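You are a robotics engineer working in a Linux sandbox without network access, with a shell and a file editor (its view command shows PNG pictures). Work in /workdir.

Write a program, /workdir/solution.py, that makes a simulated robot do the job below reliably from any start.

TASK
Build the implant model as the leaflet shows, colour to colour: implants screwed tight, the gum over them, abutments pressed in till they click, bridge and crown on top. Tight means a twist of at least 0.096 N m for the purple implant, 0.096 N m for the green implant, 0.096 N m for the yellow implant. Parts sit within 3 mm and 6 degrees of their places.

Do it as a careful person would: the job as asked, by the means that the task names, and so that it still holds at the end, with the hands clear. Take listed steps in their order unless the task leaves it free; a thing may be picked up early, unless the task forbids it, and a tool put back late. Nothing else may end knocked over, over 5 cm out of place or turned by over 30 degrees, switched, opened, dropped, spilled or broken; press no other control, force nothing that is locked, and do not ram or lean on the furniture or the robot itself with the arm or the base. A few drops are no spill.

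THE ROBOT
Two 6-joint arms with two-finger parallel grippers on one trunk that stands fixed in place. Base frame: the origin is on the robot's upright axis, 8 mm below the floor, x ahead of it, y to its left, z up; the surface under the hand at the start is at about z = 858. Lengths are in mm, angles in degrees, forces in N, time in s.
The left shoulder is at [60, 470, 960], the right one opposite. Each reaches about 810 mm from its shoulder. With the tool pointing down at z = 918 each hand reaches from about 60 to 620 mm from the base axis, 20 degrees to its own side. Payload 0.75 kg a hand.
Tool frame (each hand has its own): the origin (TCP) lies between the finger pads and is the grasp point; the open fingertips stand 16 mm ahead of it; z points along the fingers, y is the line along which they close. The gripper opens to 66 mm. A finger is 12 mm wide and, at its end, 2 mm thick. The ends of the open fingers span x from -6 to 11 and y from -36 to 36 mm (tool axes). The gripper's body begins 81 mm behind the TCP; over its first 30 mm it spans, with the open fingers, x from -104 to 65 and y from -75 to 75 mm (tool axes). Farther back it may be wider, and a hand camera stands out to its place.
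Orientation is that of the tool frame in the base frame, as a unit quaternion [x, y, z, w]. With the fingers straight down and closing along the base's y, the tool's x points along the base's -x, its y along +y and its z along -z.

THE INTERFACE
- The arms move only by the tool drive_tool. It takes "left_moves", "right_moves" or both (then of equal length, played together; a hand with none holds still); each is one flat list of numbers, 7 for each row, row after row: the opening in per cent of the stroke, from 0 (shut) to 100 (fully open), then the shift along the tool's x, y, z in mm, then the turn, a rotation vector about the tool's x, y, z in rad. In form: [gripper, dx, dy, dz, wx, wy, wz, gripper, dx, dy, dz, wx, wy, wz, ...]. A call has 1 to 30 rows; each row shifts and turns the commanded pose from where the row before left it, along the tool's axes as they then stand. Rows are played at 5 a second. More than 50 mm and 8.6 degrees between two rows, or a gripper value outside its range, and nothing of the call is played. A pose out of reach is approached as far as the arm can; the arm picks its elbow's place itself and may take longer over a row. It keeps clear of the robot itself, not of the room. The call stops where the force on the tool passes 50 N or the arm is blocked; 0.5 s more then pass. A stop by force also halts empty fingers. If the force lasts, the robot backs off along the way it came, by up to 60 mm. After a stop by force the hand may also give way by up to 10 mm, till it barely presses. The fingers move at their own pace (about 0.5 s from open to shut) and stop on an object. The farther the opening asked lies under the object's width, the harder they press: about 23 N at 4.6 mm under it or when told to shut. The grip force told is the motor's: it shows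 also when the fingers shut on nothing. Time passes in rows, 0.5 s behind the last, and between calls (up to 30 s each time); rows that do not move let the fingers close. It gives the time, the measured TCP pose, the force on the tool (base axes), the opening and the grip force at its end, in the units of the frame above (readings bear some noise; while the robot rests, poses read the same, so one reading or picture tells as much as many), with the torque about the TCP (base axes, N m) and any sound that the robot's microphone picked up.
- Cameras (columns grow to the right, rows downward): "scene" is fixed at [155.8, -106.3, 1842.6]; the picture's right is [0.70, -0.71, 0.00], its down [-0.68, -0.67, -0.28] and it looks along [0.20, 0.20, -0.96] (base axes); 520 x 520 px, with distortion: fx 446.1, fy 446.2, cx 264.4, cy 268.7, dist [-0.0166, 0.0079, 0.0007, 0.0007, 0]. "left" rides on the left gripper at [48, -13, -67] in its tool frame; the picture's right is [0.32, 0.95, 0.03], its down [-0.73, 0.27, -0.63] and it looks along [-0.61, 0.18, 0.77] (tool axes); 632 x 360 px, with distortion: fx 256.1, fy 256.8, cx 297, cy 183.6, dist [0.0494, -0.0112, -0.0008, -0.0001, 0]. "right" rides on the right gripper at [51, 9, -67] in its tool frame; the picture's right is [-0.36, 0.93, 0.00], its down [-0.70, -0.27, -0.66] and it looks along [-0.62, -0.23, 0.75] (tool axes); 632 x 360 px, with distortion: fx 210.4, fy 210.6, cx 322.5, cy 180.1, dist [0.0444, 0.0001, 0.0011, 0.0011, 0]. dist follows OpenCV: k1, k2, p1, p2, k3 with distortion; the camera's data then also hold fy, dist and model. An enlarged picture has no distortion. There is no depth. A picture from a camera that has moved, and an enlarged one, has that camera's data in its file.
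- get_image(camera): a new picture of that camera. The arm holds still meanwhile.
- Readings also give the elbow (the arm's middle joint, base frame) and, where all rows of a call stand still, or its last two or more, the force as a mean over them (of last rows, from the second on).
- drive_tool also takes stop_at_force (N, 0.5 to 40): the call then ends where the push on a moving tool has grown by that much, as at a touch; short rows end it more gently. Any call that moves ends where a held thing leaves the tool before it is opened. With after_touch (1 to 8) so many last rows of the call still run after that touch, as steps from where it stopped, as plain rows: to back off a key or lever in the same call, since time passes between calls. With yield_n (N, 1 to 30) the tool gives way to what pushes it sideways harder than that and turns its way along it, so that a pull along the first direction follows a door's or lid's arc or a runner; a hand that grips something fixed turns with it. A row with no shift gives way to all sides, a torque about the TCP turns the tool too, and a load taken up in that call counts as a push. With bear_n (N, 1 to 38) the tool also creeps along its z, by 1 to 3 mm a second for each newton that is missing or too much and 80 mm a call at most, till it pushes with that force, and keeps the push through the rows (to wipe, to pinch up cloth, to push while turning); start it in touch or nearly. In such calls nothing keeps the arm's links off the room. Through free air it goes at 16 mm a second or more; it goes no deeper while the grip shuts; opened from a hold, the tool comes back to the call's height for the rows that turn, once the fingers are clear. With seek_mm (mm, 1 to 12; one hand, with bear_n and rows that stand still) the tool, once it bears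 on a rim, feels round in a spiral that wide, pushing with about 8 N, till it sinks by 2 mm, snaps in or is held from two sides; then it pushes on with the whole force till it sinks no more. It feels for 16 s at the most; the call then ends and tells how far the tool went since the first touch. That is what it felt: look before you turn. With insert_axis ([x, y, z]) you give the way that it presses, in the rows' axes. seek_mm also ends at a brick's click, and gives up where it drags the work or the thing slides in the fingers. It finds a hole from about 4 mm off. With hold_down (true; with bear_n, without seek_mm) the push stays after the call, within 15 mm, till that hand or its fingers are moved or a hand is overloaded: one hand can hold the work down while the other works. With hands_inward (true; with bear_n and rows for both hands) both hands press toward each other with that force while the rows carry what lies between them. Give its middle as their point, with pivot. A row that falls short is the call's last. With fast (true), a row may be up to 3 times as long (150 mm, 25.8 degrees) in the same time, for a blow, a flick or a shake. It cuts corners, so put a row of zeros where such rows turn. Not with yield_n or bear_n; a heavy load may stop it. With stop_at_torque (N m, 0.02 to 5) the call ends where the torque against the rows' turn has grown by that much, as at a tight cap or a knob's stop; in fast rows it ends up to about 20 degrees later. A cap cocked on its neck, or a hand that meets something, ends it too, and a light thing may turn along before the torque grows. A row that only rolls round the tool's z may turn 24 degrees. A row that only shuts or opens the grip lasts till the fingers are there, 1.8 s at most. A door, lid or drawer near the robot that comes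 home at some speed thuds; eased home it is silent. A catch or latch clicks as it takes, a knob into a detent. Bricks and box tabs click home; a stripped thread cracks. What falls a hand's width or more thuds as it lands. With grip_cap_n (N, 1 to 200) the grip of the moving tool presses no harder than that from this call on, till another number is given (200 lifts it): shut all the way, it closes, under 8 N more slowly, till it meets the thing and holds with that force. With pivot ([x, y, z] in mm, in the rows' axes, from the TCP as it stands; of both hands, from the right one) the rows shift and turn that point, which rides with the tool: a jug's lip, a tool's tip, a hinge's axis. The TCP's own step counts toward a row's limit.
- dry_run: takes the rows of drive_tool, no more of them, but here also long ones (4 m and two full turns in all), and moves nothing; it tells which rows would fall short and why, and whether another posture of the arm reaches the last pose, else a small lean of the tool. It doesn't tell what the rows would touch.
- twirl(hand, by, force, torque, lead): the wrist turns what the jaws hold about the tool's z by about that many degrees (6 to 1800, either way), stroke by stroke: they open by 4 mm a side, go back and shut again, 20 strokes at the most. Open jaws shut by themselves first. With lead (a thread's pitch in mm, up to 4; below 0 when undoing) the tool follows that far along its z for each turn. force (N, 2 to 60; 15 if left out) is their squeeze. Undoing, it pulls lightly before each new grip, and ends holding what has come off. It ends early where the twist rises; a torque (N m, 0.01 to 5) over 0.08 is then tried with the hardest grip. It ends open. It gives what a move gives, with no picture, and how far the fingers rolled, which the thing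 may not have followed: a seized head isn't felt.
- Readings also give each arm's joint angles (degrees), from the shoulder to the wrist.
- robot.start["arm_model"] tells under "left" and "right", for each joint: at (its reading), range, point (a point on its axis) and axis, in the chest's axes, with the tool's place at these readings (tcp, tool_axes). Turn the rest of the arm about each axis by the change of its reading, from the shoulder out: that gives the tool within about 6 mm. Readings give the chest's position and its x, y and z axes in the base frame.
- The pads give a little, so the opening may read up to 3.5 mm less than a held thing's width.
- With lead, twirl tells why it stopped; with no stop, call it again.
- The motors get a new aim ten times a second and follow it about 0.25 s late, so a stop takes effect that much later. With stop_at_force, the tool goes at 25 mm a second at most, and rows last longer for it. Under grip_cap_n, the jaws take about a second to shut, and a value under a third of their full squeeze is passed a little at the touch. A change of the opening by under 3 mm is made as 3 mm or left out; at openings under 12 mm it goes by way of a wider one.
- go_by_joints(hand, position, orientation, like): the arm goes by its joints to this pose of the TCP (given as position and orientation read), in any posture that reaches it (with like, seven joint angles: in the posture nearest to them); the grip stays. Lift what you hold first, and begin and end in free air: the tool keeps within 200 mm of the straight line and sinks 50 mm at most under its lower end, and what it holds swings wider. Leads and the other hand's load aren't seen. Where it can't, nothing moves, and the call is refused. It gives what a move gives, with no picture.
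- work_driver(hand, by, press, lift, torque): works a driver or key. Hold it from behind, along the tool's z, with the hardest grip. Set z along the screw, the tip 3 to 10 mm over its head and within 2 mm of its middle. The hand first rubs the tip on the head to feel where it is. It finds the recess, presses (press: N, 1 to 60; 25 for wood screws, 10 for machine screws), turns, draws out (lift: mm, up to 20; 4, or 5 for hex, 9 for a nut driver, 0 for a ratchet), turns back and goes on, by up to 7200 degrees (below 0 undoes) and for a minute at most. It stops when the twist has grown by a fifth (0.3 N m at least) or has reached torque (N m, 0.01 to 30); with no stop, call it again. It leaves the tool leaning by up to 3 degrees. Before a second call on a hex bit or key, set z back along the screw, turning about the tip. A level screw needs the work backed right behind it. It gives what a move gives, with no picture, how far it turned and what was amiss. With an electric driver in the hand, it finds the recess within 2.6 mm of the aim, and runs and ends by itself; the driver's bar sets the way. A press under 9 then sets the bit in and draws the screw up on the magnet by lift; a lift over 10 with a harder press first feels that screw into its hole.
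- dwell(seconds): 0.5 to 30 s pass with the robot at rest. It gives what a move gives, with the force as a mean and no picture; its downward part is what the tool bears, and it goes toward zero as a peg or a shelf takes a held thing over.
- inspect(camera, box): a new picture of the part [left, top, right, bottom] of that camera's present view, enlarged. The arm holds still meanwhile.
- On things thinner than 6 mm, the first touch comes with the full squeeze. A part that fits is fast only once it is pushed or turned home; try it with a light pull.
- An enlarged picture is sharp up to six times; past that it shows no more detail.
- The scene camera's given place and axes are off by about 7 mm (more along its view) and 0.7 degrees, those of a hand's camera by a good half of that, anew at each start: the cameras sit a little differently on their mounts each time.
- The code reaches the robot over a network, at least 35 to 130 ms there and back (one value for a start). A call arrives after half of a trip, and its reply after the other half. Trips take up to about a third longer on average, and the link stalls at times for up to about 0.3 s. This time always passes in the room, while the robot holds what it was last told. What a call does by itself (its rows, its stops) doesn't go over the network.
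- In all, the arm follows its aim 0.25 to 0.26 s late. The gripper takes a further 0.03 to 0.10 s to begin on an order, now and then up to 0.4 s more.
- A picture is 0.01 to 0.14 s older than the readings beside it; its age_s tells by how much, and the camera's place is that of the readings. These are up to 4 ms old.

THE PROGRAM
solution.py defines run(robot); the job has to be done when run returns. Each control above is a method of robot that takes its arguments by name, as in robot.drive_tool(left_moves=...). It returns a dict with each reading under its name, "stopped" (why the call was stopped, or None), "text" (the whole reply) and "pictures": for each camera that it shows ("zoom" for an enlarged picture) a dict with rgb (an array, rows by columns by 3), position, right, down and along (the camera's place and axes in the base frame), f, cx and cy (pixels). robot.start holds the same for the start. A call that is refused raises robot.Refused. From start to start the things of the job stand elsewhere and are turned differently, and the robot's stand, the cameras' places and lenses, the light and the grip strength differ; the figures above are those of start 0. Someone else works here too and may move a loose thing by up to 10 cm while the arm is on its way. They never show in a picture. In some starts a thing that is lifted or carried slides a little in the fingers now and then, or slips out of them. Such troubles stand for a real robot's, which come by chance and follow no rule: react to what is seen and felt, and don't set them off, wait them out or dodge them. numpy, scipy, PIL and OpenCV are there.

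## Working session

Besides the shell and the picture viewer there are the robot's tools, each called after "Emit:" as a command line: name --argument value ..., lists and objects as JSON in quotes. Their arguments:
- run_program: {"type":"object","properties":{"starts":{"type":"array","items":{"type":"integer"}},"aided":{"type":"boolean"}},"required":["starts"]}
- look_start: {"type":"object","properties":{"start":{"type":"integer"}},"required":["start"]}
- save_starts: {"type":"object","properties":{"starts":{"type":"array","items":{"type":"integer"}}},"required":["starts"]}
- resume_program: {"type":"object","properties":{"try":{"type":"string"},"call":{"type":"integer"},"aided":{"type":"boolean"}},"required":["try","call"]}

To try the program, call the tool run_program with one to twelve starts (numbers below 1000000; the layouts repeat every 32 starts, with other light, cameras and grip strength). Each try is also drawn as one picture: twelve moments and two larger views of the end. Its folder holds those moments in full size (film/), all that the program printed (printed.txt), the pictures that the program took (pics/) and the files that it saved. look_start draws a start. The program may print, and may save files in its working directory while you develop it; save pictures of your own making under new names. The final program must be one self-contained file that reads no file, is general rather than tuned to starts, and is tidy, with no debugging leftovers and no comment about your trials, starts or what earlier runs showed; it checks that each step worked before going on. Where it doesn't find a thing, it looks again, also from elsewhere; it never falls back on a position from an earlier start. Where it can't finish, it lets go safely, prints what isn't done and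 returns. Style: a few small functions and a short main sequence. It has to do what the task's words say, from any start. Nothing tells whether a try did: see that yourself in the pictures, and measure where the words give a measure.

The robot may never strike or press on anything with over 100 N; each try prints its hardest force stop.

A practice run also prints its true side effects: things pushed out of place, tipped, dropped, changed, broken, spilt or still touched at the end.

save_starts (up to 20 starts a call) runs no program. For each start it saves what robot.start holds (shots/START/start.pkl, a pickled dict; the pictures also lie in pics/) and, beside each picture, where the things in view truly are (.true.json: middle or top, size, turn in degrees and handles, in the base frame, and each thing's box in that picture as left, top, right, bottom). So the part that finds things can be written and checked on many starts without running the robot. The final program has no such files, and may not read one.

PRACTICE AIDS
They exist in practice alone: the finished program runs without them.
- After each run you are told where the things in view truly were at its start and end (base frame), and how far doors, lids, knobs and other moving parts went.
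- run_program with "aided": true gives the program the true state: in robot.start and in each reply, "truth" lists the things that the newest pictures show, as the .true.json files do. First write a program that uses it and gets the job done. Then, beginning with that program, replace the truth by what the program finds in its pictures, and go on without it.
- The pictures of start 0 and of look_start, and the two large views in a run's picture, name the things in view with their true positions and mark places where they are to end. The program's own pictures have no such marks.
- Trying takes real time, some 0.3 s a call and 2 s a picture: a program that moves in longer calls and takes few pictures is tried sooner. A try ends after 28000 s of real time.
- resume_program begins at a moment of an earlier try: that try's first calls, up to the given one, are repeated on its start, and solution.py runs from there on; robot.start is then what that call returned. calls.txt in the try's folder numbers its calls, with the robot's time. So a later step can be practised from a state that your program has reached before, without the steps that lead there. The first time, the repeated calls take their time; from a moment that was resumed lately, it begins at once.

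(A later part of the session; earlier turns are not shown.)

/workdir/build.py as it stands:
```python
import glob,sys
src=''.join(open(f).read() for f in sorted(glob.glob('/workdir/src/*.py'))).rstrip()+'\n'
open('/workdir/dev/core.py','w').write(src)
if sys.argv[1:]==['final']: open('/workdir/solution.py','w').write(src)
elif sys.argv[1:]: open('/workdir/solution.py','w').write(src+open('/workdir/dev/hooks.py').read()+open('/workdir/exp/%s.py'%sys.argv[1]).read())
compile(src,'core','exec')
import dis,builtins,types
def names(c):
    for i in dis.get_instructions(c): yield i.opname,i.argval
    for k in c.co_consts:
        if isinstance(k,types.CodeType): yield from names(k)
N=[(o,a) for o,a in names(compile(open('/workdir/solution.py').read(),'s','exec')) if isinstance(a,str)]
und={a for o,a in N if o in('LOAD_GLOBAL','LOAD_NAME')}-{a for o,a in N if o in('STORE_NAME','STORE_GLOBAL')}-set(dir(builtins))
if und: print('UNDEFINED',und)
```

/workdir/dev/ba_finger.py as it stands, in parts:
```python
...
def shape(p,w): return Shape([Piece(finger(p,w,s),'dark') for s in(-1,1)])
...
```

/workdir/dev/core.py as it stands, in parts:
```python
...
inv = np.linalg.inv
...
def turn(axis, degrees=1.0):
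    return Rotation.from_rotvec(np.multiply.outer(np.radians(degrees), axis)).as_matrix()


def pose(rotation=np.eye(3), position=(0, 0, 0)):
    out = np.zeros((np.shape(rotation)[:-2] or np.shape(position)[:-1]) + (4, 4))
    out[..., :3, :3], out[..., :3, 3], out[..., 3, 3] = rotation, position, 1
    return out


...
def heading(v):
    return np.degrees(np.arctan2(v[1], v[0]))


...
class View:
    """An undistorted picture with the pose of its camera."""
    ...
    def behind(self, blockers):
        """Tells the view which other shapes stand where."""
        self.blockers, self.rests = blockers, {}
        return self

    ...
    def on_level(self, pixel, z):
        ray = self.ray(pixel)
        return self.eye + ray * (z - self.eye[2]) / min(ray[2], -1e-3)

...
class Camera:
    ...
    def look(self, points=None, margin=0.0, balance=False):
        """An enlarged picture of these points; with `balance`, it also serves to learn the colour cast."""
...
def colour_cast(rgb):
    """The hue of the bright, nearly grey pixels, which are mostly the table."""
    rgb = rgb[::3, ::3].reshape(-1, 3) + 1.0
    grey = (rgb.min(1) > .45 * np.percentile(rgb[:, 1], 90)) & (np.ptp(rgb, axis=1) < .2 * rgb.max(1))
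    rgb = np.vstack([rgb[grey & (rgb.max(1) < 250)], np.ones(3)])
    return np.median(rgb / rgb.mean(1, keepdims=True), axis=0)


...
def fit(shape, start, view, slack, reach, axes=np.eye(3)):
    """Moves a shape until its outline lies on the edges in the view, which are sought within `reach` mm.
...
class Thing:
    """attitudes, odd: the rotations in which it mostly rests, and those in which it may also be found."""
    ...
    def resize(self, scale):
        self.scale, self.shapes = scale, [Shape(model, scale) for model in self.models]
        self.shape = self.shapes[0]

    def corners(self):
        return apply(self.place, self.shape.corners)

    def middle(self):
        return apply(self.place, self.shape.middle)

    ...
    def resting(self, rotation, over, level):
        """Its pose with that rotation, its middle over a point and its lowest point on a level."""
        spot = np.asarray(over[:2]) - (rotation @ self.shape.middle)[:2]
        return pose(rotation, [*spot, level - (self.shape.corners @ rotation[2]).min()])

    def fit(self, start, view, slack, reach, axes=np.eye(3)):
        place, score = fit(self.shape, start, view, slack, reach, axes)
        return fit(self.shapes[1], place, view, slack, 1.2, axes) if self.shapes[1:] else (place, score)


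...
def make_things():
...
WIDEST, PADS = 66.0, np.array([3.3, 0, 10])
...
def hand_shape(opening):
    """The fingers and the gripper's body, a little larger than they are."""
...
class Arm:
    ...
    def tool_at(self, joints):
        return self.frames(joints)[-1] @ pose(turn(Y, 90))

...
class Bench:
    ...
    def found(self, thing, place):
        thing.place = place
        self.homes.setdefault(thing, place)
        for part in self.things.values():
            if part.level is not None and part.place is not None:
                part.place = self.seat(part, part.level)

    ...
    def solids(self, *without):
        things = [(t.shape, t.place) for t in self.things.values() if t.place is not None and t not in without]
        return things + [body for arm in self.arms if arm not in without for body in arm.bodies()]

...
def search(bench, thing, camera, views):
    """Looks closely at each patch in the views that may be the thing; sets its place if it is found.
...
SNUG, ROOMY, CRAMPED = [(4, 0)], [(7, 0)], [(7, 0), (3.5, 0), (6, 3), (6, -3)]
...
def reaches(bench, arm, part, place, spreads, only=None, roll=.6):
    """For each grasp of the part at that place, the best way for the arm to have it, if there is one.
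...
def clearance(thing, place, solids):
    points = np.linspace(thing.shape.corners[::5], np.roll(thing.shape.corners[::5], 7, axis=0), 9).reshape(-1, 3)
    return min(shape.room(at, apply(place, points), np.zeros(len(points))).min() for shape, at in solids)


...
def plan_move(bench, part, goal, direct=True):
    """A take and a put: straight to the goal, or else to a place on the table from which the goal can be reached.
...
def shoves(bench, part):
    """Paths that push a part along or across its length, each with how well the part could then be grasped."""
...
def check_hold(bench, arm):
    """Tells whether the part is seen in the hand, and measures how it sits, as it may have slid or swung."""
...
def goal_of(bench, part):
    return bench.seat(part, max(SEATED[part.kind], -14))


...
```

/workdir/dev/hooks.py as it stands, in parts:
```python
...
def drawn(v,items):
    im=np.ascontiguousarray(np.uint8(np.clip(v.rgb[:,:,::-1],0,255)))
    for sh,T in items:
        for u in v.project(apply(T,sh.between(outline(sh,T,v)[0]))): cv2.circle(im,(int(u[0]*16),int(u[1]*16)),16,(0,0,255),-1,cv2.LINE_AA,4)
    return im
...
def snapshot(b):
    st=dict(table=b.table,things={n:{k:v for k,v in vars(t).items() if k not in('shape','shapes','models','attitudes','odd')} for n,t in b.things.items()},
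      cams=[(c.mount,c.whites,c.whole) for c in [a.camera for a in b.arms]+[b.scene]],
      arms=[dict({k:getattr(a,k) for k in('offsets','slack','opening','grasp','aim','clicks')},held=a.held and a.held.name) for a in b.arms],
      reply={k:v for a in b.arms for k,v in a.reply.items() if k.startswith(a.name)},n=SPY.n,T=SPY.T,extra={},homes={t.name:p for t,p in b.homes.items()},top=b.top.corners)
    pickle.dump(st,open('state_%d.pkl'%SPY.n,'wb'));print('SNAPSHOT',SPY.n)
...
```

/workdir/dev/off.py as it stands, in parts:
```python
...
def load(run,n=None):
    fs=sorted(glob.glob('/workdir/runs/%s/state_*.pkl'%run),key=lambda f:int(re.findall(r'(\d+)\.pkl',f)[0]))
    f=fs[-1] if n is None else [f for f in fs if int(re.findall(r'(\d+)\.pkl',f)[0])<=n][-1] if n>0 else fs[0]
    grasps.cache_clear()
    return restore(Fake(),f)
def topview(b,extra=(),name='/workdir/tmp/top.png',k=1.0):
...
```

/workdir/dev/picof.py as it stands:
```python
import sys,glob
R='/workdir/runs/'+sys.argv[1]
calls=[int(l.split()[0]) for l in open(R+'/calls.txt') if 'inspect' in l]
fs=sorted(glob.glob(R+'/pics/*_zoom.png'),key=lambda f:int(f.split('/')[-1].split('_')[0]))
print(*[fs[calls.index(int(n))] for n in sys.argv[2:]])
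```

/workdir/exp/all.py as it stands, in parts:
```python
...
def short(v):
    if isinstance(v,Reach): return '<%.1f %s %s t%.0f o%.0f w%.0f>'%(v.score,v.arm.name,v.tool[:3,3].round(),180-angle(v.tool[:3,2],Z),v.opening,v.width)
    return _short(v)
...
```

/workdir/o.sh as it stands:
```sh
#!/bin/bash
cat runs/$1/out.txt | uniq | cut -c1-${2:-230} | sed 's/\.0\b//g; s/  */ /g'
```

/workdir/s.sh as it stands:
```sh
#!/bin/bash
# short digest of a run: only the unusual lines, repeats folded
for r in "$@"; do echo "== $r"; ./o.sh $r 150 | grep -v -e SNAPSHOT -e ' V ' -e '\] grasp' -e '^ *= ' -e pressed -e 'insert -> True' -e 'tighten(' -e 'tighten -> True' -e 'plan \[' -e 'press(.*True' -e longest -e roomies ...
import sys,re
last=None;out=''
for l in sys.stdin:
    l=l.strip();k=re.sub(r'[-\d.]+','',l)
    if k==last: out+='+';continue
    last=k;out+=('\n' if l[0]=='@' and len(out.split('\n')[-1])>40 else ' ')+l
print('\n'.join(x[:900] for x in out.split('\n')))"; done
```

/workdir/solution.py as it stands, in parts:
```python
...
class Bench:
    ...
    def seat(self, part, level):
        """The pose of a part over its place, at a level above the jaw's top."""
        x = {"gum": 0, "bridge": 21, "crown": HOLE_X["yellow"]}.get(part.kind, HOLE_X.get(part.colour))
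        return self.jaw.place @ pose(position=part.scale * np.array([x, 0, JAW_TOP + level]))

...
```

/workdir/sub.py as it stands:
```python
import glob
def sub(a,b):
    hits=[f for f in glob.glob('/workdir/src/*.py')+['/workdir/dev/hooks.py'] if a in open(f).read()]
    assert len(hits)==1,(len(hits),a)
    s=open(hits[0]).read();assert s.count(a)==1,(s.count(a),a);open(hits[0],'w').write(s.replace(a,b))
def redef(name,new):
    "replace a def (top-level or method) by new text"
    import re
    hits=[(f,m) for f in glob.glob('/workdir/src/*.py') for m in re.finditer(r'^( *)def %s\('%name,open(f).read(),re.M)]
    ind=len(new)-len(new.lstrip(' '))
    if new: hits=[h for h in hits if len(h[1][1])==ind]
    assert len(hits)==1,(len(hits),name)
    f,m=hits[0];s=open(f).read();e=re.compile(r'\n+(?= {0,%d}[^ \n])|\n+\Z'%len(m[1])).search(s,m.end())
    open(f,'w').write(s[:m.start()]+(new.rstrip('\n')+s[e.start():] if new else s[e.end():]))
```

```bash
cd /workdir && python - <<'EOF'
import glob,re
for f in sorted(glob.glob('runs/0[345]*/out.txt')):
    run=f.split('/')[1]
    if int(run[:3]) in (31,32,33,49): continue
    cur=None
    for l in open(f):
        m=re.search(r'\] mount\((.*)\)',l)
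        if m: cur=m.group(1)
        if cur in('gum','bridge','crown') and ('] hold' in l or 'left the tool' in l or 'leaves the' in l): print(run,cur,l.strip()[:90])
EOF
cat src/50_arm.py
```

```text
030_start21 bridge <867 drive_tool> stopped in row 11 (left hand): the held thing left the tool; the commande
034_start33 bridge [812] hold 0.9 [-4. -0.  4.  2. -0. -2.]
034_start42 bridge [688] hold 0.91 [-0. -0.  4. -2.  0.  5.]
039_start64 gum <569 drive_tool> stopped in row 7 (right hand): the held thing left the tool; the commande
046_start129 gum [609] hold 0.77 [-1.  0.  4. -0. 13. -0.]
046_start132 crown [960] hold 0.98 [ 1.  0.  4. -0. -2. -0.]
046_start148 gum <881 drive_tool> stopped in row 7 (right hand): the held thing left the tool; the commande
048_start176 bridge <801 drive_tool> stopped in row 7 (left hand): the held thing left the tool; the commanded
048_start176 crown [853] hold 0.1 [0. 0. 0. 0. 0. 0.]
048_start176 crown <854 drive_tool> stopped in row 1 (left hand): the held thing left the tool; the commanded
048_start176 crown [953] hold 0.83 [ -2.   1.   2.  -0. -19.  -0.]
050_start169 bridge <797 drive_tool> stopped in row 7 (left hand): the held thing left the tool; the commanded
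050_start179 gum [569] hold 0.99 [ -1.  -0.   6.  -0. -21.  -0.]
052_start203 bridge [787] hold 0.92 [ 4. -1. -4.  1. -0.  1.]
053_start200 bridge <1211 drive_tool> stopped in row 7 (left hand): the held thing left the tool; the commande
053_start200 bridge <1290 drive_tool> stopped in row 7 (left hand): the held thing left the tool; the commande
054_start200 crown [1040] hold 0.79 [-2. -0.  9. -1. -5. -0.]
054_start200 crown [1043] hold 0.93 [-2.  1.  8. -0.  1.  1.]
056_start225 gum [622] hold 0.9 [ 0.  0.  5. -0. 14. -0.]
056_start233 crown <901 drive_tool> stopped in row 5 (left hand): the held thing left the tool; the commanded
# ---------------------------------------------------------------- the arms

ELBOW, FOREARM, HAND = np.array([59.55, 0, 300]), 300, 199.7
LINKS = [(0 * X, Z), (0 * X, Y), (ELBOW, Y), (0 * X, X), (FOREARM * X, Y), (HAND * X, X)]
LOWEST, HIGHEST = np.array([-130, -70, 31, -166, 14, -168]), np.array([130, 66, 161, 166, 119, 168])
LEEWAY, SWEEP = np.array([1, 1, 2, 1, 1, 1]), np.array([3, 2, 2, 1, 1.5, .4])
STIFFNESS = np.array([43, 265, 227, 78, 37, 10.4]) * 1000 * np.radians(1) ** 2
MOST_SLACK = np.array([.2, .8, .7, .6, .6, .3])
WIDEST, PADS = 66.0, np.array([3.3, 0, 10])
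SOUNDS = {"snap": 1, "click": 1, "pop": -1}


def beads(start, end, count, crowding=1.0):
    """A row of balls (x, y, z, radius)."""
    return np.add(start, np.outer(np.linspace(0, 1, count) ** crowding, np.subtract(end, start)))


FINGER = np.vstack([beads((tip, .5, 15.2, .8), (root, 12, -40, 9.5), 11, 1.5)
                    for tip, root in ((-.5, -12), (4, 0), (8.5, 13))]
                   + [beads((-14, 11, z, 12), (20, 11, z, 12), 3) for z in (-54, -68)])
BODY = np.vstack([beads((4, -62, -91, 24), (4, 62, -91, 24), 7), beads((-20, 0, -100, 24), (30, 0, -88, 22), 3),
                  beads((60, -16, -83, 20), (60, 16, -83, 20), 3), beads((-6, 0, -120, 34), (0, 0, -205, 38), 4)]
                 + [beads((-94, y, -114, 20), (-45, y, -128, 20), 3) for y in (-11, 11)])


def hand_balls(opening):
    finger = FINGER + [0, opening / 2, 0, 0]
    return np.vstack([finger, finger * [1, -1, 1, 1], BODY])


@functools.lru_cache(None)
def hand_shape(opening):
    """The fingers and the gripper's body, a little larger than they are."""
    tip = [(x, y, 16.5) for x in (-1.5, 9.7) for y in (-.7, 2)]
    waist = [(x, y, -14) for x in (-12.5, 16) for y in (1.8, 16)]
    root = [(x, y, z) for x, z in ((-26, -54), (24, -40), (24, -54)) for y in (2, 24)]
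    fingers = [(np.add(corners, opening / 2 * Y) * [1, side, 1],) for side in (-1, 1)
               for corners in (tip + waist, waist + root)]
    return Shape(fingers + [(block(20, 76, -105, -60),), (block(36, 30, -235, -100),),
                            (block(40, 23, -142, -97) - 72 * X,), (block(20, 25, -98, -76) + 50 * X,)])


def fingertips(opening):
    corners = [(x, y, 16) for x in (-.7, 8.9) for y in (-.35, 1.25)]
    corners += [(-11.2, 2.55, -14), (15, 2.55, -14), (-11.2, 8.65, -14), (15, 14.65, -14)]
    return Shape([(np.add(corners, opening / 2 * Y) * [1, side, 1], "dark") for side in (-1, 1)])


FOREARM_SHAPE = Shape([(block(180, 32, -30, 30) + 150 * X,)])
SUBSETS = np.array(list(itertools.product((0, 1), repeat=6))[1:])


class Arm:
    """joints and tool are true values: the motors' readings with the calibrated offsets."""

    def __init__(self, robot, name):
        self.robot, self.name, side = robot, name, 1 if name == "right" else -1
        self.signs, self.shoulder = np.array([side, 1, 1, side, 1, side]), np.array([60, -470 * side, 960])
        self.parked = np.array([85 * side, -12, 100, 0, 92, 0])
        self.offsets, self.slack, self.opening = np.zeros(6), np.zeros((3, 6)), WIDEST
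        self.held, self.grasp, self.source, self.clicks = None, None, None, 0
        self.note(robot.start)
        self.aim = self.first = self.joints
        self.camera = Camera(robot, name, self)

    def frames(self, joints):
        frame, out = pose(position=self.shoulder), []
        for (link, axis), degrees in zip(LINKS, np.transpose(joints - np.array([0, 0, 90, 0, 0, 0]))):
            frame = frame @ pose(turn(axis, degrees), link)
            out.append(frame)
        return out

    def tool_at(self, joints):
        return self.frames(joints)[-1] @ pose(turn(Y, 90))

    def solve(self, tool):
        """The joints for one tool pose or many; out of reach, the elbow comes out straight."""
        x, y, z = np.transpose(tool[..., :3, 3] - HAND * tool[..., :3, 2] - self.shoulder)
        upper, crook = norm(ELBOW), np.arctan2(ELBOW[0], ELBOW[2])
        bend = np.arccos(np.clip((x * x + y * y + z * z - upper ** 2 - FOREARM ** 2) / (2 * upper * FOREARM), -1, 1))
        lean = np.arctan2(np.hypot(x, y), z) - np.arctan2(FOREARM * np.sin(bend), upper + FOREARM * np.cos(bend))
        arm = np.degrees([np.arctan2(y, x), lean - crook, bend + crook])
        m = turn(Y, 90 - arm[1] - arm[2]) @ turn(Z, -arm[0]) @ tool[..., :3, :3] @ turn(Y, -90)
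        wrist = np.degrees([np.arctan2(m[..., 1, 0], -m[..., 2, 0]), np.arccos(np.clip(m[..., 0, 0], -1, 1)),
                            np.arctan2(m[..., 0, 1], m[..., 0, 2])])
        return np.transpose(np.concatenate([arm, wrist]))

    def jacobian(self, joints, point):
        """How a point that rides with the tool shifts (mm), and the tool turns, for a degree of each joint."""
        frames = self.frames(joints)
        axes = np.array([frame[:3, :3] @ axis for frame, (_, axis) in zip(frames, LINKS)])
        return np.c_[np.radians(np.cross(axes, [point - frame[:3, 3] for frame in frames])), axes].T

    def balls(self, joints, opening, load=None):
        """Balls that fill the forearm, the hand and a load (points in the tool frame), for many postures."""
        frames = self.frames(joints)
        hand = hand_balls(opening) if load is None else np.vstack([hand_balls(opening), np.c_[load, 0 * load[:, 0]]])
        forearm = beads((60, 0, 0, 36), (260, 0, 0, 36), 6)
        points = [balls[:, :3] @ frame[:, :3, :3].swapaxes(1, 2) + frame[:, None, :3, 3]
                  for balls, frame in ((hand, frames[5] @ pose(turn(Y, 90))), (forearm, frames[2]))]
        return np.concatenate(points, axis=1), np.r_[hand[:, 3], forearm[:, 3]]

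    def spread(self):
        return self.width if self.held else self.opening

    def load(self):
        return apply(self.grasp, self.held.shape.corners[::5]) if self.held else None

    def bodies(self):
        return [(hand_shape(round(self.width)), self.tool), (FOREARM_SHAPE, self.frames(self.joints)[2])]

    def note(self, reply):
        """Takes in a reply; the joint and the pose readings are merged, as both are rounded."""
        read = np.delete(reply[f"{self.name}_joint angles"], 2) * self.signs
        told = pose(Rotation.from_quat(reply[f"{self.name}_orientation"]).as_matrix(), reply[f"{self.name}_position"])
        trust = np.repeat([.2, .4], 3)
        slopes = self.jacobian(read, told[:3, 3]) * trust[:, None]
        read += np.linalg.solve(slopes.T @ slopes + np.eye(6), slopes.T @ (gap(self.tool_at(read), told) * trust))
        self.reply, self.joints, self.width = reply, read + self.offsets, reply[f"{self.name}_gripper_width"]
        self.tool = self.tool_at(self.joints)
        if self.held:
            self.held.place = self.tool @ self.grasp
            if self.width < 4 or "left the tool" in reply["text"]:
                self.held.place, self.held = None, None

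    def bears(self):
        """Whether the hand presses down on something by more than the joints' friction can account for."""
        return self.reply[f"{self.name}_contact_force"][2] > 17

    def lag(self, joints, ways):
        """How far the aim must lie from the joints to move each one up (1) or down (-1), or to hold it (0)."""
        lean, forearm = np.radians([joints[1] + 11, joints[1] + joints[2]])
        load = 5.9 * np.sin(lean) + 3.4 * np.sin(forearm)
        sag, friction = np.array([0, -.3 - .17 * load, -.25, 0, -.05, 0]), [.14, .6 + .09 * load, .55, .22, .3, .13]
        return sag + ways * friction + self.slack[ways + 1, range(6)] - self.offsets

    def play(self, aims, **options):
        """Sends the motors through these aims, one row each; tells whether they got through."""
        with contextlib.suppress(self.robot.Refused):
            if all(self.drive(aims[first:first + 30], options) for first in range(0, len(aims), 30)):
                return True
        self.jump(self.joints)
        return False

    def drive(self, aims, options):
        tools = self.tool_at(np.array([self.aim, *aims]))
        steps = inv(tools[:-1]) @ tools[1:]
        rows = np.c_[np.full(len(steps), 100 * self.opening / WIDEST), steps[:, :3, 3],
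                     Rotation.from_matrix(steps[:, :3, :3]).as_rotvec()]
        self.note(self.robot.drive_tool(**{f"{self.name}_moves": rows.ravel().tolist()}, **options))
        self.aim, text = aims[-1], self.reply["text"]
        self.clicks += sum(text.count(sound) * worth for sound, worth in SOUNDS.items())
        return not self.reply["stopped"] and "out of reach" not in text

    def jump(self, joints):
        """Aims the motors at a posture outright, whatever their aim was."""
        aim, self.aim = joints + self.lag(joints, np.zeros(6, int)), self.joints - self.offsets
        tool = self.tool_at(aim)
        with contextlib.suppress(self.robot.Refused):
            self.note(self.robot.go_by_joints(hand=self.name, position=tool[:3, 3].tolist(),
                                              orientation=Rotation.from_matrix(tool[:3, :3]).as_quat().tolist(),
                                              like=np.insert(aim * self.signs, 2, 0).tolist()))
            self.aim = aim

    def ease(self):
        """Takes off the push, by aiming the motors at where they are."""
        self.play(np.linspace(self.aim, self.joints + self.lag(self.joints, np.zeros(6, int)), 7)[1:])

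    def follow(self, path, pace=1.0, newtons=0):
        """Eases through these postures, the aim leading each joint by its lag, pressing down with that force."""
        path = np.array([self.joints, *np.clip(path, LOWEST - 4 * LEEWAY, HIGHEST + 4 * LEEWAY)])
        tools = self.tool_at(fine := subdivide(path))
        turns = Rotation.from_matrix((inv(tools[:-1]) @ tools[1:])[:, :3, :3]).magnitude()
        cost = np.max([norm(np.diff(tools[:, :3, 3], axis=0), axis=1) / 50, np.degrees(turns) / 14,
                       abs(np.diff(fine, axis=0)).max(1) / 16], axis=0) / pace + 1e-6
        share = np.linspace(0, 1, int(1.5 * cost.sum()) + 4)[1:]
        at = np.interp((3 - 2 * share) * share ** 2 * cost.sum(), np.r_[0, cost.cumsum()], range(len(fine)))
        stops = np.transpose([np.interp(at, range(len(fine)), joint) for joint in fine.T])
        ways, aims, passed = np.zeros(6, int), [], path[0]
        for stop in stops:
            moves = abs(stop - passed) > .15
            ways, passed = np.where(moves, np.sign(stop - passed), ways).astype(int), np.where(moves, stop, passed)
            aims.append(stop + self.lag(stop, ways) + self.give(stop, newtons, self.tool[:3, 3]))
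        return self.play(aims, fast=True)

    def rise(self, height):
        """Lifts the tool, in a straight line if that is within reach."""
        path = np.array([self.solve(shifted(self.tool, step * Z)) for step in np.linspace(0, height, 5)[1:]])
        return self.follow(path, .3) if joint_margin(path).min() > -4 else self.dip(-height, .3)

    def nudge(self, step):
        """A small move of some joints, from which their lag is learnt."""
        ways, goal = np.sign(step).astype(int), self.joints + step
        if abs(step).max() > 2.5 or joint_margin(goal) < -4:
            self.follow([goal], .3)
            return
        aim = goal + self.lag(goal, ways)
        self.play([self.aim + (aim - self.aim) * share for share in (.6, .9, 1)])
        gone = self.joints - goal + step
        for way in (-1, 1):
            miss = aim - self.joints - self.lag(self.joints, np.full(6, way))
            stuck = (ways == way) & (gone * way < np.minimum(.3 * abs(step), .06))
            told = (ways == way) | (gone * way > .12)
            self.slack[way + 1] += np.clip(.5 * miss * told + .07 * way * stuck, -.3, .3)
        self.slack = np.clip(self.slack, -MOST_SLACK, MOST_SLACK)
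        self.slack[1] = (self.slack[0] + self.slack[2]) / 2

    def settle(self, goal, tolerance, point=(0, 0, 0), tries=14):
        """Brings a point of the tool frame, and the tool's turn, within the tolerance (mm, degrees) of a pose.

        Each joint moves in small jerks, so only those are moved that are worth their jerk."""
        goal, point = goal @ pose(position=point), pose(position=point)
        self.slack *= .8
        for k in range(tries):
            error = gap(self.tool @ point, goal) / tolerance
            if norm(error) < 1 + k / tries or self.bears():
                break
            slopes = self.jacobian(self.joints, goal[:3, 3]) / np.array(tolerance)[:, None] * SUBSETS[:, None]
            steps = np.linalg.solve(slopes.swapaxes(1, 2) @ slopes + .02 * np.eye(6), (error @ slopes)[..., None])
            rest, jerks = norm(error - (slopes @ steps)[..., 0], axis=1), .09 * norm(slopes, axis=(1, 2))
            self.nudge(steps[np.hypot(rest, jerks).argmin(), :, 0])

    def dipped(self, joints, depth):
        """The posture in which the shoulder alone has lowered the tool by that much."""
        return joints + np.eye(6)[1] * np.degrees(depth / norm((self.tool_at(joints)[:3, 3] - self.shoulder)[:2]))

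    def dip(self, depth, pace=.12):
        return self.follow([self.dipped(self.joints, depth)], pace)

    def give(self, joints, newtons, point):
        """How far beyond each joint must be aimed to press down at a point with that force."""
        return -newtons * self.jacobian(joints, point)[2] / STIFFNESS if newtons else 0

    def push(self, newtons, point):
        return self.play([self.aim + self.give(self.joints, newtons, point)] * 3)

    def grip(self, opening):
        self.opening = min(opening, WIDEST)
        return self.play([self.aim] * 2)


def subdivide(path, step=2.0):
    return np.vstack([path[:1]] + [np.linspace(a, b, int(abs(b - a).max() / step) + 2)[1:]
                                   for a, b in zip(path[:-1], path[1:])])


def joint_margin(joints):
    return np.min(np.minimum(joints - LOWEST, HIGHEST - joints) / LEEWAY, axis=-1)
```

```bash
cd /workdir/dev && python -u - <<'EOF'
from off import *
import subprocess
def pic(run,n):
    f=subprocess.check_output(['python','/workdir/dev/picof.py',run,str(n)]).decode().strip()
    d=json.load(open(f[:-3]+'json'));d['rgb']=cv2.imread(f)[:,:,::-1]
    cam=pose(Rotation.from_matrix(np.transpose([d[k] for k in ("right","down","along")])).as_matrix(),d['position'])
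    return d,cam
d,c=pic('057_start23',898);w=colour_cast(d['rgb']);v=View(d,c,w)
br=make_things()['bridge'];br.resize(.95)
best=(None,0)
for z in (880,895,910):
    m=v.on_level(np.array([295,165.]),z)
    for yaw in (-25,-15,-5):
        p=pose(turn(Z,yaw),m)@pose(position=-br.shape.middle)
        for r in (10,6,3): p,s=br.fit(p,v,[10,10,10,5,5,5],r)
        best=max(best,(p,s),key=lambda f:f[1])
print(short(best[0]),best[1])
g=inv(c)@best[0]
d2,c2=pic('057_start23',903);v2=View(d2,c2,w)
ims=[drawn(v,[(br.shape,best[0])])]
for dx in (0,42,-42):
    p=c2@g@pose(position=dx*.95*X)
    p1,s=br.fit(p,v2,[2,.5,2,1.5,6,1.5],4,p[:3,:3])
    p2=p
    for r in (8,4): p2,s2=br.fit(p2,v2,[3,.7,3,2,10,2],r,p[:3,:3])
    print(dx,round(s,2),round(s2,2),short(inv(c2@g)@p2))
    ims.append(drawn(v2,[(br.shape,p2)]))
cv2.imwrite('/workdir/tmp/m.png',np.vstack([np.hstack(ims[:2]),np.hstack(ims[2:])]))
EOF
```

```text
[526.  216.  886.2] t0.0/-99 h-17.2 0.931436673901541
0 0.16 0.21 [-0.9 -0.1  3.6] t11.7/-1 h-0.7
42 0.21 0.47 [33.7 -0.  -8.3] t11.5/180 h2.0
-42 0.1 0.26 [-43.8  -0.   -1.4] t21.9/-0 h-1.1
```

View /workdir/tmp/m.png

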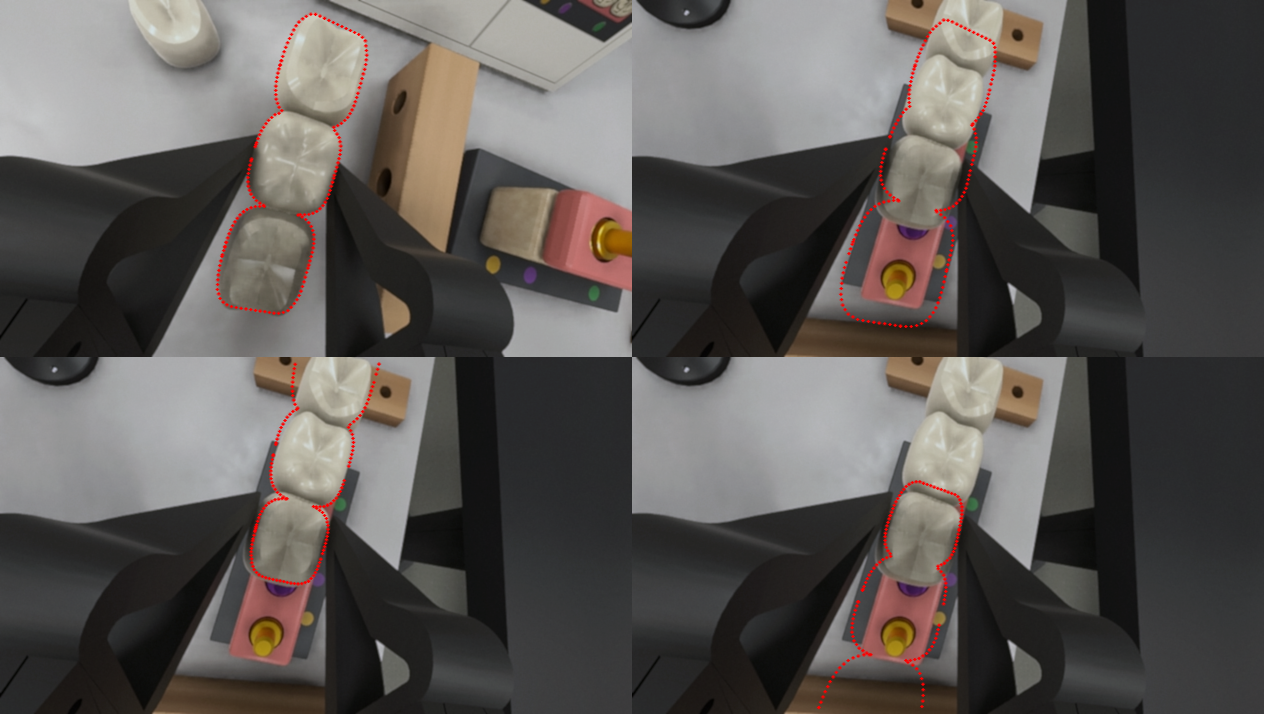

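```bash
cd /workdir && python - <<'EOF'
import glob,re
for f in sorted(glob.glob('runs/0[345]*/out.txt')):
    run=f.split('/')[1]
    if int(run[:3])<34: continue
    cur=None;L=open(f).read().split('\n')
    for i,l in enumerate(L):
        m=re.search(r'\] mount\((.*)\)',l)
        if m: cur=m.group(1)
        m=re.search(r'\] hold ([\d.]+)',l)
        if m and float(m.group(1))<.72:
            nx=[x.strip()[:40] for x in L[i+1:i+14] if re.search(r'insert ->|left the tool|set_down|mount\(',x)][:1]
            print(run[:3]+run[9:],cur,l.strip()[:70],nx)
EOF
```

```text
03832 yellow abutment [739] hold 0.65 [ -2.   0.   1.   0. -48.   0.] ['[739 1176s] set_down(<-6.0 left [462. 36']
04099 yellow abutment [601] hold 0.22 [0. 0. 0. 0. 0. 0.] ['[601 984s] set_down(<-4.8 right [ 433. -']
04099 yellow abutment [604] hold 0.26 [0. 0. 0. 0. 0. 0.] ['insert -> True']
048176 crown [853] hold 0.1 [0. 0. 0. 0. 0. 0.] ['<854 drive_tool> stopped in row 1 (left ']
049170 crown [796] hold 0.71 [ 9.  0.  3.  1. 49.  1.] ['[796 1420s] set_down(<-9.2 left [434. 37']
```

```bash
cd /workdir && python - <<'EOF'
from sub import *
redef('check_hold','''def check_hold(bench, arm):
    """Tells whether the part is seen in the hand, and measures how it sits, as it may have slid or swung."""
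    part = arm.held
    if not part or part.kind == "stand":
        return bool(part)
    view, axes = arm.camera.look(part.corners(), 12).behind(bench.solids(part)), arm.tool[:3, :3]
    best = part.fit(part.place, view, [2, .5, 2, 1.5, 6, 1.5], 4, axes)
    holds = [arm.grasp @ pose(position=x * X) for x in (0, 18, -18, 36, -36) if abs(x) < .7 * part.shape.half[0]]
    for swung, slid, hold in itertools.product((0, 25, -25, 50, -50, 75, -75), (0 * Z, 7 * Z, 7 * X, -7 * X), holds):
        if best[1] > .72:
            break
        place = arm.tool @ pose(turn(Y, swung), PADS + slid) @ pose(position=-PADS) @ hold
        for reach in (8, 4):
            place, score = part.fit(place, view, [3, .7, 3, 2, 10, 2], reach, axes)
        best = (place, score) if score > best[1] + .08 else best
    if best[1] > .55:
        part.place, arm.grasp = best[0], inv(arm.tool) @ best[0]
    return best[1] > .55
''')
EOF
python build.py; cd dev && python -u - <<'EOF'
from off import *
import subprocess,time
def rd(f):
    d=json.load(open(f[:-3]+'json'));d['rgb']=cv2.imread(f)[:,:,::-1]
    return d,pose(Rotation.from_matrix(np.transpose([d[k] for k in ("right","down","along")])).as_matrix(),d['position'])
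pic=lambda run,n: rd(subprocess.check_output(['python','/workdir/dev/picof.py',run,str(n)]).decode().strip())
mount=inv(pose(Rotation.from_quat([-0.553, 0.746, -0.212, -0.306]).as_matrix(),[457.5, -28.1, 950.0]))@rd('/workdir/runs/058_start23/pics/977_left.png')[1]
d,c=pic('057_start23',898);w=colour_cast(d['rgb']);v=View(d,c,w)
br=make_things()['bridge'];br.resize(.95)
p=pose(turn(Z,-17.2),[526,216,886.2]);p,s=br.fit(p,v,[3,3,3,2,2,2],3);print(s)
class A: pass
a=A();a.held=br;a.grasp=inv(c@inv(mount))@p;g0=a.grasp;print(short(g0))
d2,c2=pic('057_start23',903);a.tool=c2@inv(mount);a.camera=A();a.camera.look=lambda *x:View(d2,c2,w)
b=A();b.solids=lambda *x:[(hand_shape(35),a.tool)];br.place=a.tool@a.grasp
L=[];f0=Thing.fit
def f(s,*x): r=f0(s,*x);L.append(r);return r
Thing.fit=f
t=time.time();print(check_hold(b,a),time.time()-t,len(L),short(inv(g0)@a.grasp))
for r in sorted(L,key=lambda r:-r[1])[:8]: print(round(r[1],2),short(inv(a.tool@g0)@r[0]))
cv2.imwrite('/workdir/tmp/m.png',drawn(View(d2,c2,w),[(br.shape,br.place)]))
EOF
```

```text
0.9302002870634435
[-4.4 -1.1 17.6] t142.2/-1 h0.8
True 0.0843803882598877 5 [ 28.9  -0.4 -12.9] t7.0/-3 h-1.6
0.91 [ 28.9  -0.4 -12.9] t7.0/-3 h-1.6
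0.9 [ 28.9  -0.4 -12.3] t6.9/1 h-1.5
0.21 [-1.  -0.1  3.5] t11.4/-1 h-0.5
0.2 [-1.9 -0.2  2.5] t7.7/-1 h-0.1
0.14 [-0.5 -0.1 -0.7] t4.0/1 h-0.3
```

View /workdir/tmp/m.png

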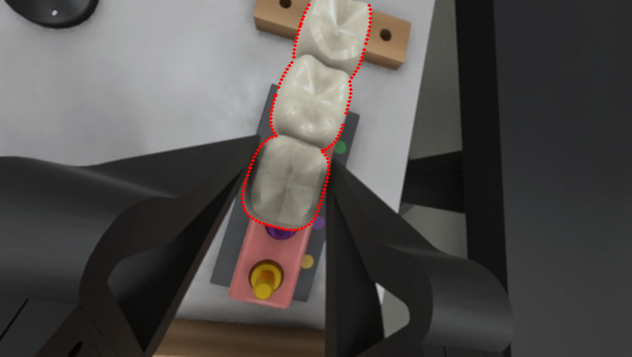

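```bash
cd /workdir; python build.py all
```

```text
(no output)
```

Emit:
run_program --starts '[23]' --aided true

```text
start 23: the program ran to its end; ended at 1412 s after 938 calls; force stops 0; side effects: none; picture: runs/059_start23/film.png
truly, at the start (base frame, mm): gum mask middle [396.0, -267.0, 855.0], turned -14.0 degrees; single crown middle [606.0, 271.0, 863.0], turned -155.0 degrees; dental bridge middle [525.0, 213.0, 863.0], turned -18.0 degrees; purple implant middle [527.0, 287.0, 858.0], turned 131.0 degrees; green implant middle [532.0, 368.0, 858.0], turned 102.0 degrees; yellow implant middle [562.0, -85.0, 857.0], turned -75.0 degrees; green abutment middle [443.0, -237.0, 857.0], turned 167.0 degrees; yellow abutment middle [400.0, -135.0, 857.0], turned 116.0 degrees; purple abutment middle [569.0, -254.0, 857.0], turned -128.0 degrees; jawbone model middle [460.0, -19.0, 875.0], turned -104.0 degrees; implant stand middle [511.0, 138.0, 870.0], turned -176.0 degrees; abutment stand middle [404.0, -186.0, 857.0], turned -104.0 degrees
truly, at the end (base frame, mm): gum mask middle [444.0, -28.0, 909.0], turned -101.0 degrees; single crown middle [456.0, 32.0, 934.0], turned 78.0 degrees; dental bridge middle [441.0, -47.0, 934.0], turned -101.0 degrees; yellow implant middle [457.0, 32.0, 894.0], turned -101.0 degrees; green abutment middle [433.0, -86.0, 921.0], turned -137.0 degrees; yellow abutment middle [457.0, 32.0, 921.0], turned 38.0 degrees; abutment stand middle [390.0, -194.0, 857.0], turned -92.0 degrees; jawbone model middle [445.0, -27.0, 875.0], turned -101.0 degrees
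truly, parts that move: end lamp swivel turns from -70 (shut) to 70 (open) degrees: 0 at the start, 0 to 0 on the way, 0 at the end; end lamp lower arm turns from -30 (shut) to 30 (open) degrees: 0 at the start, 0 to 0 on the way, 0 at the end; teaching lamp swivel turns from -70 (shut) to 70 (open) degrees: -0 at the start, -0 to -0 on the way, -0 at the end; teaching lamp lower arm turns from -30 (shut) to 30 (open) degrees: 0 at the start, 0 to 0 on the way, 0 at the end; syringe screw plunger turns from 0 (shut) to 360 (open) degrees: 0 at the start, 0 to 0 on the way, 0 at the end; syringe screw plunger turns from 0 (shut) to 360 (open) degrees: 0 at the start, 0 to 0 on the way, 0 at the end; syringe screw plunger turns from 0 (shut) to 360 (open) degrees: 0 at the start, 0 to 0 on the way, 0 at the end; syringe screw plunger turns from 0 (shut) to 360 (open) degrees: 0 at the start, 0 to 0 on the way, 0 at the end
VERDICT OK False
```

```bash
cd /workdir && python build.py final; ./s.sh 059_start23 | tail -3; cd dev; cat > s23.py <<'EOF'
from off import *
def state23():
    n=int(re.search(r'\[(\d+) \d+s\] mount\(bridge',open('/workdir/runs/059_start23/out.txt').read()).group(1))
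    b=load('059_start23',n+8);j=b.jaw;T=b.robot.T
    o=j.middle()-T['jawbone model']['centre'];dy=heading(j.place[:,0])-T['jawbone model']['yaw']
    b.found(j,j.resting(turn(Z,-109+dy),o+[461,-10,0],j.place[2,3]))
    s=b.things['low stand'];s.place=s.resting(turn(Z,-104),o+[404,-186,0],b.table)
    br=b.things['bridge'];br.place=br.resting(turn(Z,73)@turn(X,-92),o+[541,-10,0],b.table)
    return b,br
EOF
python -u - <<'EOF'
from s23 import *
b,br=state23();print(short(br.place),clearance(br,br.place,b.solids(br)))
topview(b,k=.6)
t=time.time()
for a in b.arms: print(a.name,len(reaches(b,a,br,br.place,CRAMPED)))
print(plan_move(b,br,goal_of(b,br)),time.time()-t)
for s,(a,q) in shoves(b,br): print(round(s,1),a.name,a.tool_at(q[0])[:3,3],a.tool_at(q[-1])[:3,3])
print(time.time()-t)
EOF
```

```text
@729ya [734] plan_aside(low))+ @809pa @842ga
@876bridge [890] hold 0.91 [-4. 1. 2. -3. 0. 3.] sits [-0.7 -0.9 15.5] t0.9/37 h-180
@904crown sits [-0.2 0. 16.2] t1.2/37 h179.4 VERDICT OK False real 1550.1477544307709
[551.6 -20.1 867.9] t92.0/163 h73.0 12.125200709567508
left 0
right 20
(Reach(score=np.float64(-4.205281379584187), arm=<off.Arm object at 0x7fb90fb9c7d0>, tool=array([[ -0.2,  -1. ,   0.2, 535.3],
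       [ -0.8,   0.3,   0.5, -19.5],
       [ -0.5,  -0. ,  -0.9, 881.1],
       [  0. ,   0. ,   0. ,   1. ]]), opening=np.float64(38.4783212370978), width=np.float64(31.4783212370978), place=array([[  0.3,   0. ,  -1. , 551.6],
       [  1. ,  -0. ,   0.3, -20.1],
       [  0. ,  -1. ,  -0. , 867.9],
       [  0. ,   0. ,   0. ,   1. ]])), Reach(score=np.float64(-6.827960059233865), arm=<off.Arm object at 0x7fb90fb9c7d0>, tool=array([[  -0.9,   -0.4,   -0.1,  487.9],
       [  -0.3,    0.4,    0.9, -257.6],
       [  -0.3,    0.8,   -0.5,  882.3],
       [   0. ,    0. ,    0. ,    1. ]]), opening=np.float64(45.4783212370978), width=np.float64(31.4783212370978), place=array([[  -0.8,    0.5,   -0.4,  489.5],
       [  -0.7,   -0.6,    0.4, -253.2],
       [   0. ,    0.6,    0.8,  861.8],
       [   0. ,    0. ,    0. ,    1. ]]))) 5.935185670852661
6.835954189300537
```

View /workdir/tmp/top.png

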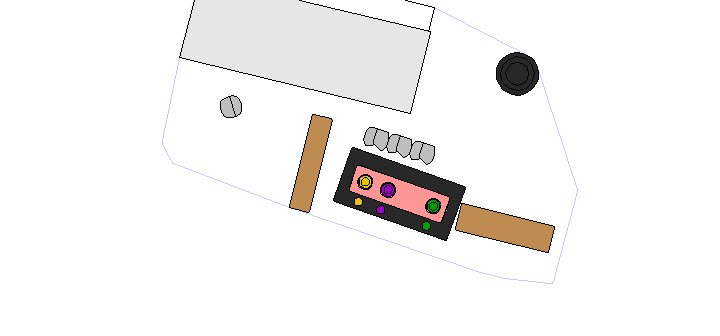

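```bash
cd /workdir/dev && sed -i 's/turn(Z,-104),o/turn(Z,-14),o/' s23.py && python -u - <<'EOF'
from s23 import *
import off
b,br=state23();br.place=b.seat(br,17);b.homes[b.jaw]=b.jaw.place
class S: n=945;T=b.robot.T
off.SPY=S
os.chdir('/workdir/tmp');snapshot(b)
EOF
cd /workdir; python build.py all; echo "RESUME='/workdir/tmp/state_945.pkl'" >> solution.py
```

```text
SNAPSHOT 945
```

Emit:
resume_program --try "057_start23" --call 945 --aided true

```text
start 23: the program ran to its end; ended at 2839 s after 491 calls; force stops 0; side effects: none; picture: runs/060_start23/film.png
truly, at the start (base frame, mm): gum mask middle [396.0, -267.0, 855.0], turned -14.0 degrees; single crown middle [606.0, 271.0, 863.0], turned -155.0 degrees; dental bridge middle [525.0, 213.0, 863.0], turned -18.0 degrees; purple implant middle [527.0, 287.0, 858.0], turned 131.0 degrees; green implant middle [532.0, 368.0, 858.0], turned 102.0 degrees; yellow implant middle [562.0, -85.0, 857.0], turned -75.0 degrees; green abutment middle [443.0, -237.0, 857.0], turned 167.0 degrees; yellow abutment middle [400.0, -135.0, 857.0], turned 116.0 degrees; purple abutment middle [569.0, -254.0, 857.0], turned -128.0 degrees; jawbone model middle [460.0, -19.0, 875.0], turned -104.0 degrees; implant stand middle [511.0, 138.0, 870.0], turned -176.0 degrees; abutment stand middle [404.0, -186.0, 857.0], turned -104.0 degrees
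truly, at the end (base frame, mm): gum mask middle [461.0, -11.0, 909.0], turned -109.0 degrees; single crown middle [606.0, 271.0, 863.0], turned -155.0 degrees; dental bridge middle [542.0, -12.0, 865.0], turned 74.0 degrees; purple implant middle [468.0, 9.0, 894.0], turned -111.0 degrees; green implant middle [441.0, -67.0, 894.0], turned -148.0 degrees; yellow implant middle [481.0, 46.0, 894.0], turned -49.0 degrees; green abutment middle [441.0, -67.0, 921.0], turned -137.0 degrees; yellow abutment middle [481.0, 46.0, 921.0], turned 29.0 degrees; purple abutment middle [468.0, 9.0, 921.0], turned -180.0 degrees; abutment stand middle [404.0, -186.0, 857.0], turned -104.0 degrees
truly, parts that move: end lamp swivel turns from -70 (shut) to 70 (open) degrees: 0 at the start, 0 to 0 on the way, 0 at the end; end lamp lower arm turns from -30 (shut) to 30 (open) degrees: 0 at the start, 0 to 0 on the way, 0 at the end; end lamp upper arm turns from -35 (shut) to 35 (open) degrees: 0 at the start, 0 to 0 on the way, 0 at the end
VERDICT 2 False
```

```bash
cd /workdir && python build.py final; ./o.sh 060_start23 190 | grep -v SNAPSHOT | head -34
```

```text
 = jaw [456.7 -15.6 848.9] t0/0 h-109.5 | err [0. 0. 0.] true [445, -27, 875] 0 -101
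 = jaw [456.7 -15.6 848.9] t0/0 h-109.5 | err [0. 0. 0.] true [445, -27, 875] 0 -101
 = jaw [456.7 -15.6 848.9] t0/0 h-109.5 | err [0. 0. 0.] true [445, -27, 875] 0 -101
[955 1422s] mount(bridge)
 = bridge [534. -64. 876.9] t123.6/162 h-108.5 | err [-16. -16.3 -5. ] true [526, -55, 865] 124 72
 [981] examined
 = bridge [535.6 -65. 874.5] t123.1/161 h-108.5 | err [ 1.6 -0.2 -7.3] true [526, -55, 865] 124 72
 [981] plan [535.6 -65. 874.5] t123.1/161 h-108.5 (None None) stage 0.4s
 [983] plan [534.5 -64.7 876. ] t123.4/161 h-109.1 (None None) stage 0.4s
 = bridge [534.5 -64.7 876. ] t123.4/161 h-109.1 | err [ 0.5 0.1 -5.9] true [526, -55, 865] 124 72
 [1009] examined
 = bridge [535.7 -65.1 874.5] t123.1/161 h-108.5 | err [ 1.7 -0.3 -7.3] true [526, -55, 865] 124 72
 [1009] plan [535.7 -65.1 874.5] t123.1/161 h-108.5 (None None) stage 0.4s
 [1009] plan [535.7 -65.1 874.5] t123.1/161 h-108.5 (None None) stage 0.5s
 [1011] plan [534.3 -65.1 875.6] t123/161 h-109.1 (None None) stage 0.4s
 = bridge [534.3 -65.1 875.6] t123/161 h-109.1 | err [ 0.3 -0.3 -6.1] true [526, -55, 865] 124 72
 [1037] examined
 = bridge [535.3 -64.8 874.5] t123.3/161 h-108.5 | err [ 1.3 0. -7.3] true [526, -55, 865] 124 72
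 [1037] plan [535.3 -64.8 874.5] t123.3/161 h-108.5 (None None) stage 0.4s
 [1042] PUSHED right [ 502. -130.4 874.4] [518.2 -82.1 874.4] jaw before [456.7 -15.6 848.9] t0/0 h-109.5
 = bridge [550.1 -20.1 877.2] t123.4/164 h-106.4 | err [-0.1 1.1 -4.6] true [542, -12, 865] 124 74
 [1071] examined
 = bridge [551.7 -20.3 874.7] t123.9/164 h-106 | err [ 1.6 0.8 -7.3] true [542, -12, 865] 124 74
 [1071] plan [551.7 -20.3 874.7] t123.9/164 h-106 (None None) stage 0.5s
 [1074 1767s] glimpse(right jaw) -> False
 [1074] plan [551.6 -20.2 874.5] t123.2/164 h-106.7 (None None) stage 0.5s
 = bridge [551.6 -20.2 874.5] t123.2/164 h-106.7 | err [ 1.3 0.9 -7.3] true [542, -12, 865] 124 74
 [1100] examined
 = bridge [551.9 -20.5 874.6] t123.6/164 h-105.9 | err [ 1.8 0.7 -7.4] true [542, -12, 865] 124 74
 [1100] plan [551.9 -20.5 874.6] t123.6/164 h-105.9 (None None) stage 0.5s
 [1103] plan [552. -20.6 874.8] t123.4/164 h-107.5 (None None) stage 0.5s
 = bridge [552. -20.6 874.8] t123.4/164 h-107.5 | err [-0.3 0.2 -7.2] true [542, -12, 865] 124 74
 [1130] examined
 = bridge [551.8 -20.5 874.5] t123.2/164 h-106 | err [-0.6 0.2 -7.5] true [542, -12, 865] 124 74
```

```bash
cd /workdir; cd dev; python -u - <<'EOF'
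from off import *
br=make_things()['bridge'];br.resize(1);c=br.shape.corners-[0,0,16]
for d in (0,10,15,20,25,30,34,45):
    p=c@[0,np.sin(np.radians(d)),np.cos(np.radians(d))];q=c@[0,np.cos(np.radians(d)),-np.sin(np.radians(d))]
    print(d,round(p.min(),1),round(p.max(),1),round(np.ptp(p),1),'contacts',q[p.argmin()].round(1),q[p.argmax()].round(1))
EOF
```

```text
0 -16.0 16.7 32.7 contacts -16.6 -11.8
10 -18.6 18.5 37.1 contacts -13.6 8.7
15 -19.8 19.2 38.9 contacts -11.9 7.0
20 -20.7 19.7 40.4 contacts -10.1 5.3
25 -21.5 20.1 41.6 contacts -8.3 3.6
30 -22.2 20.3 42.5 contacts -6.4 1.8
34 -22.5 20.5 43.1 contacts -4.8 2.1
45 -23.1 20.6 43.6 contacts -0.4 -1.8
```

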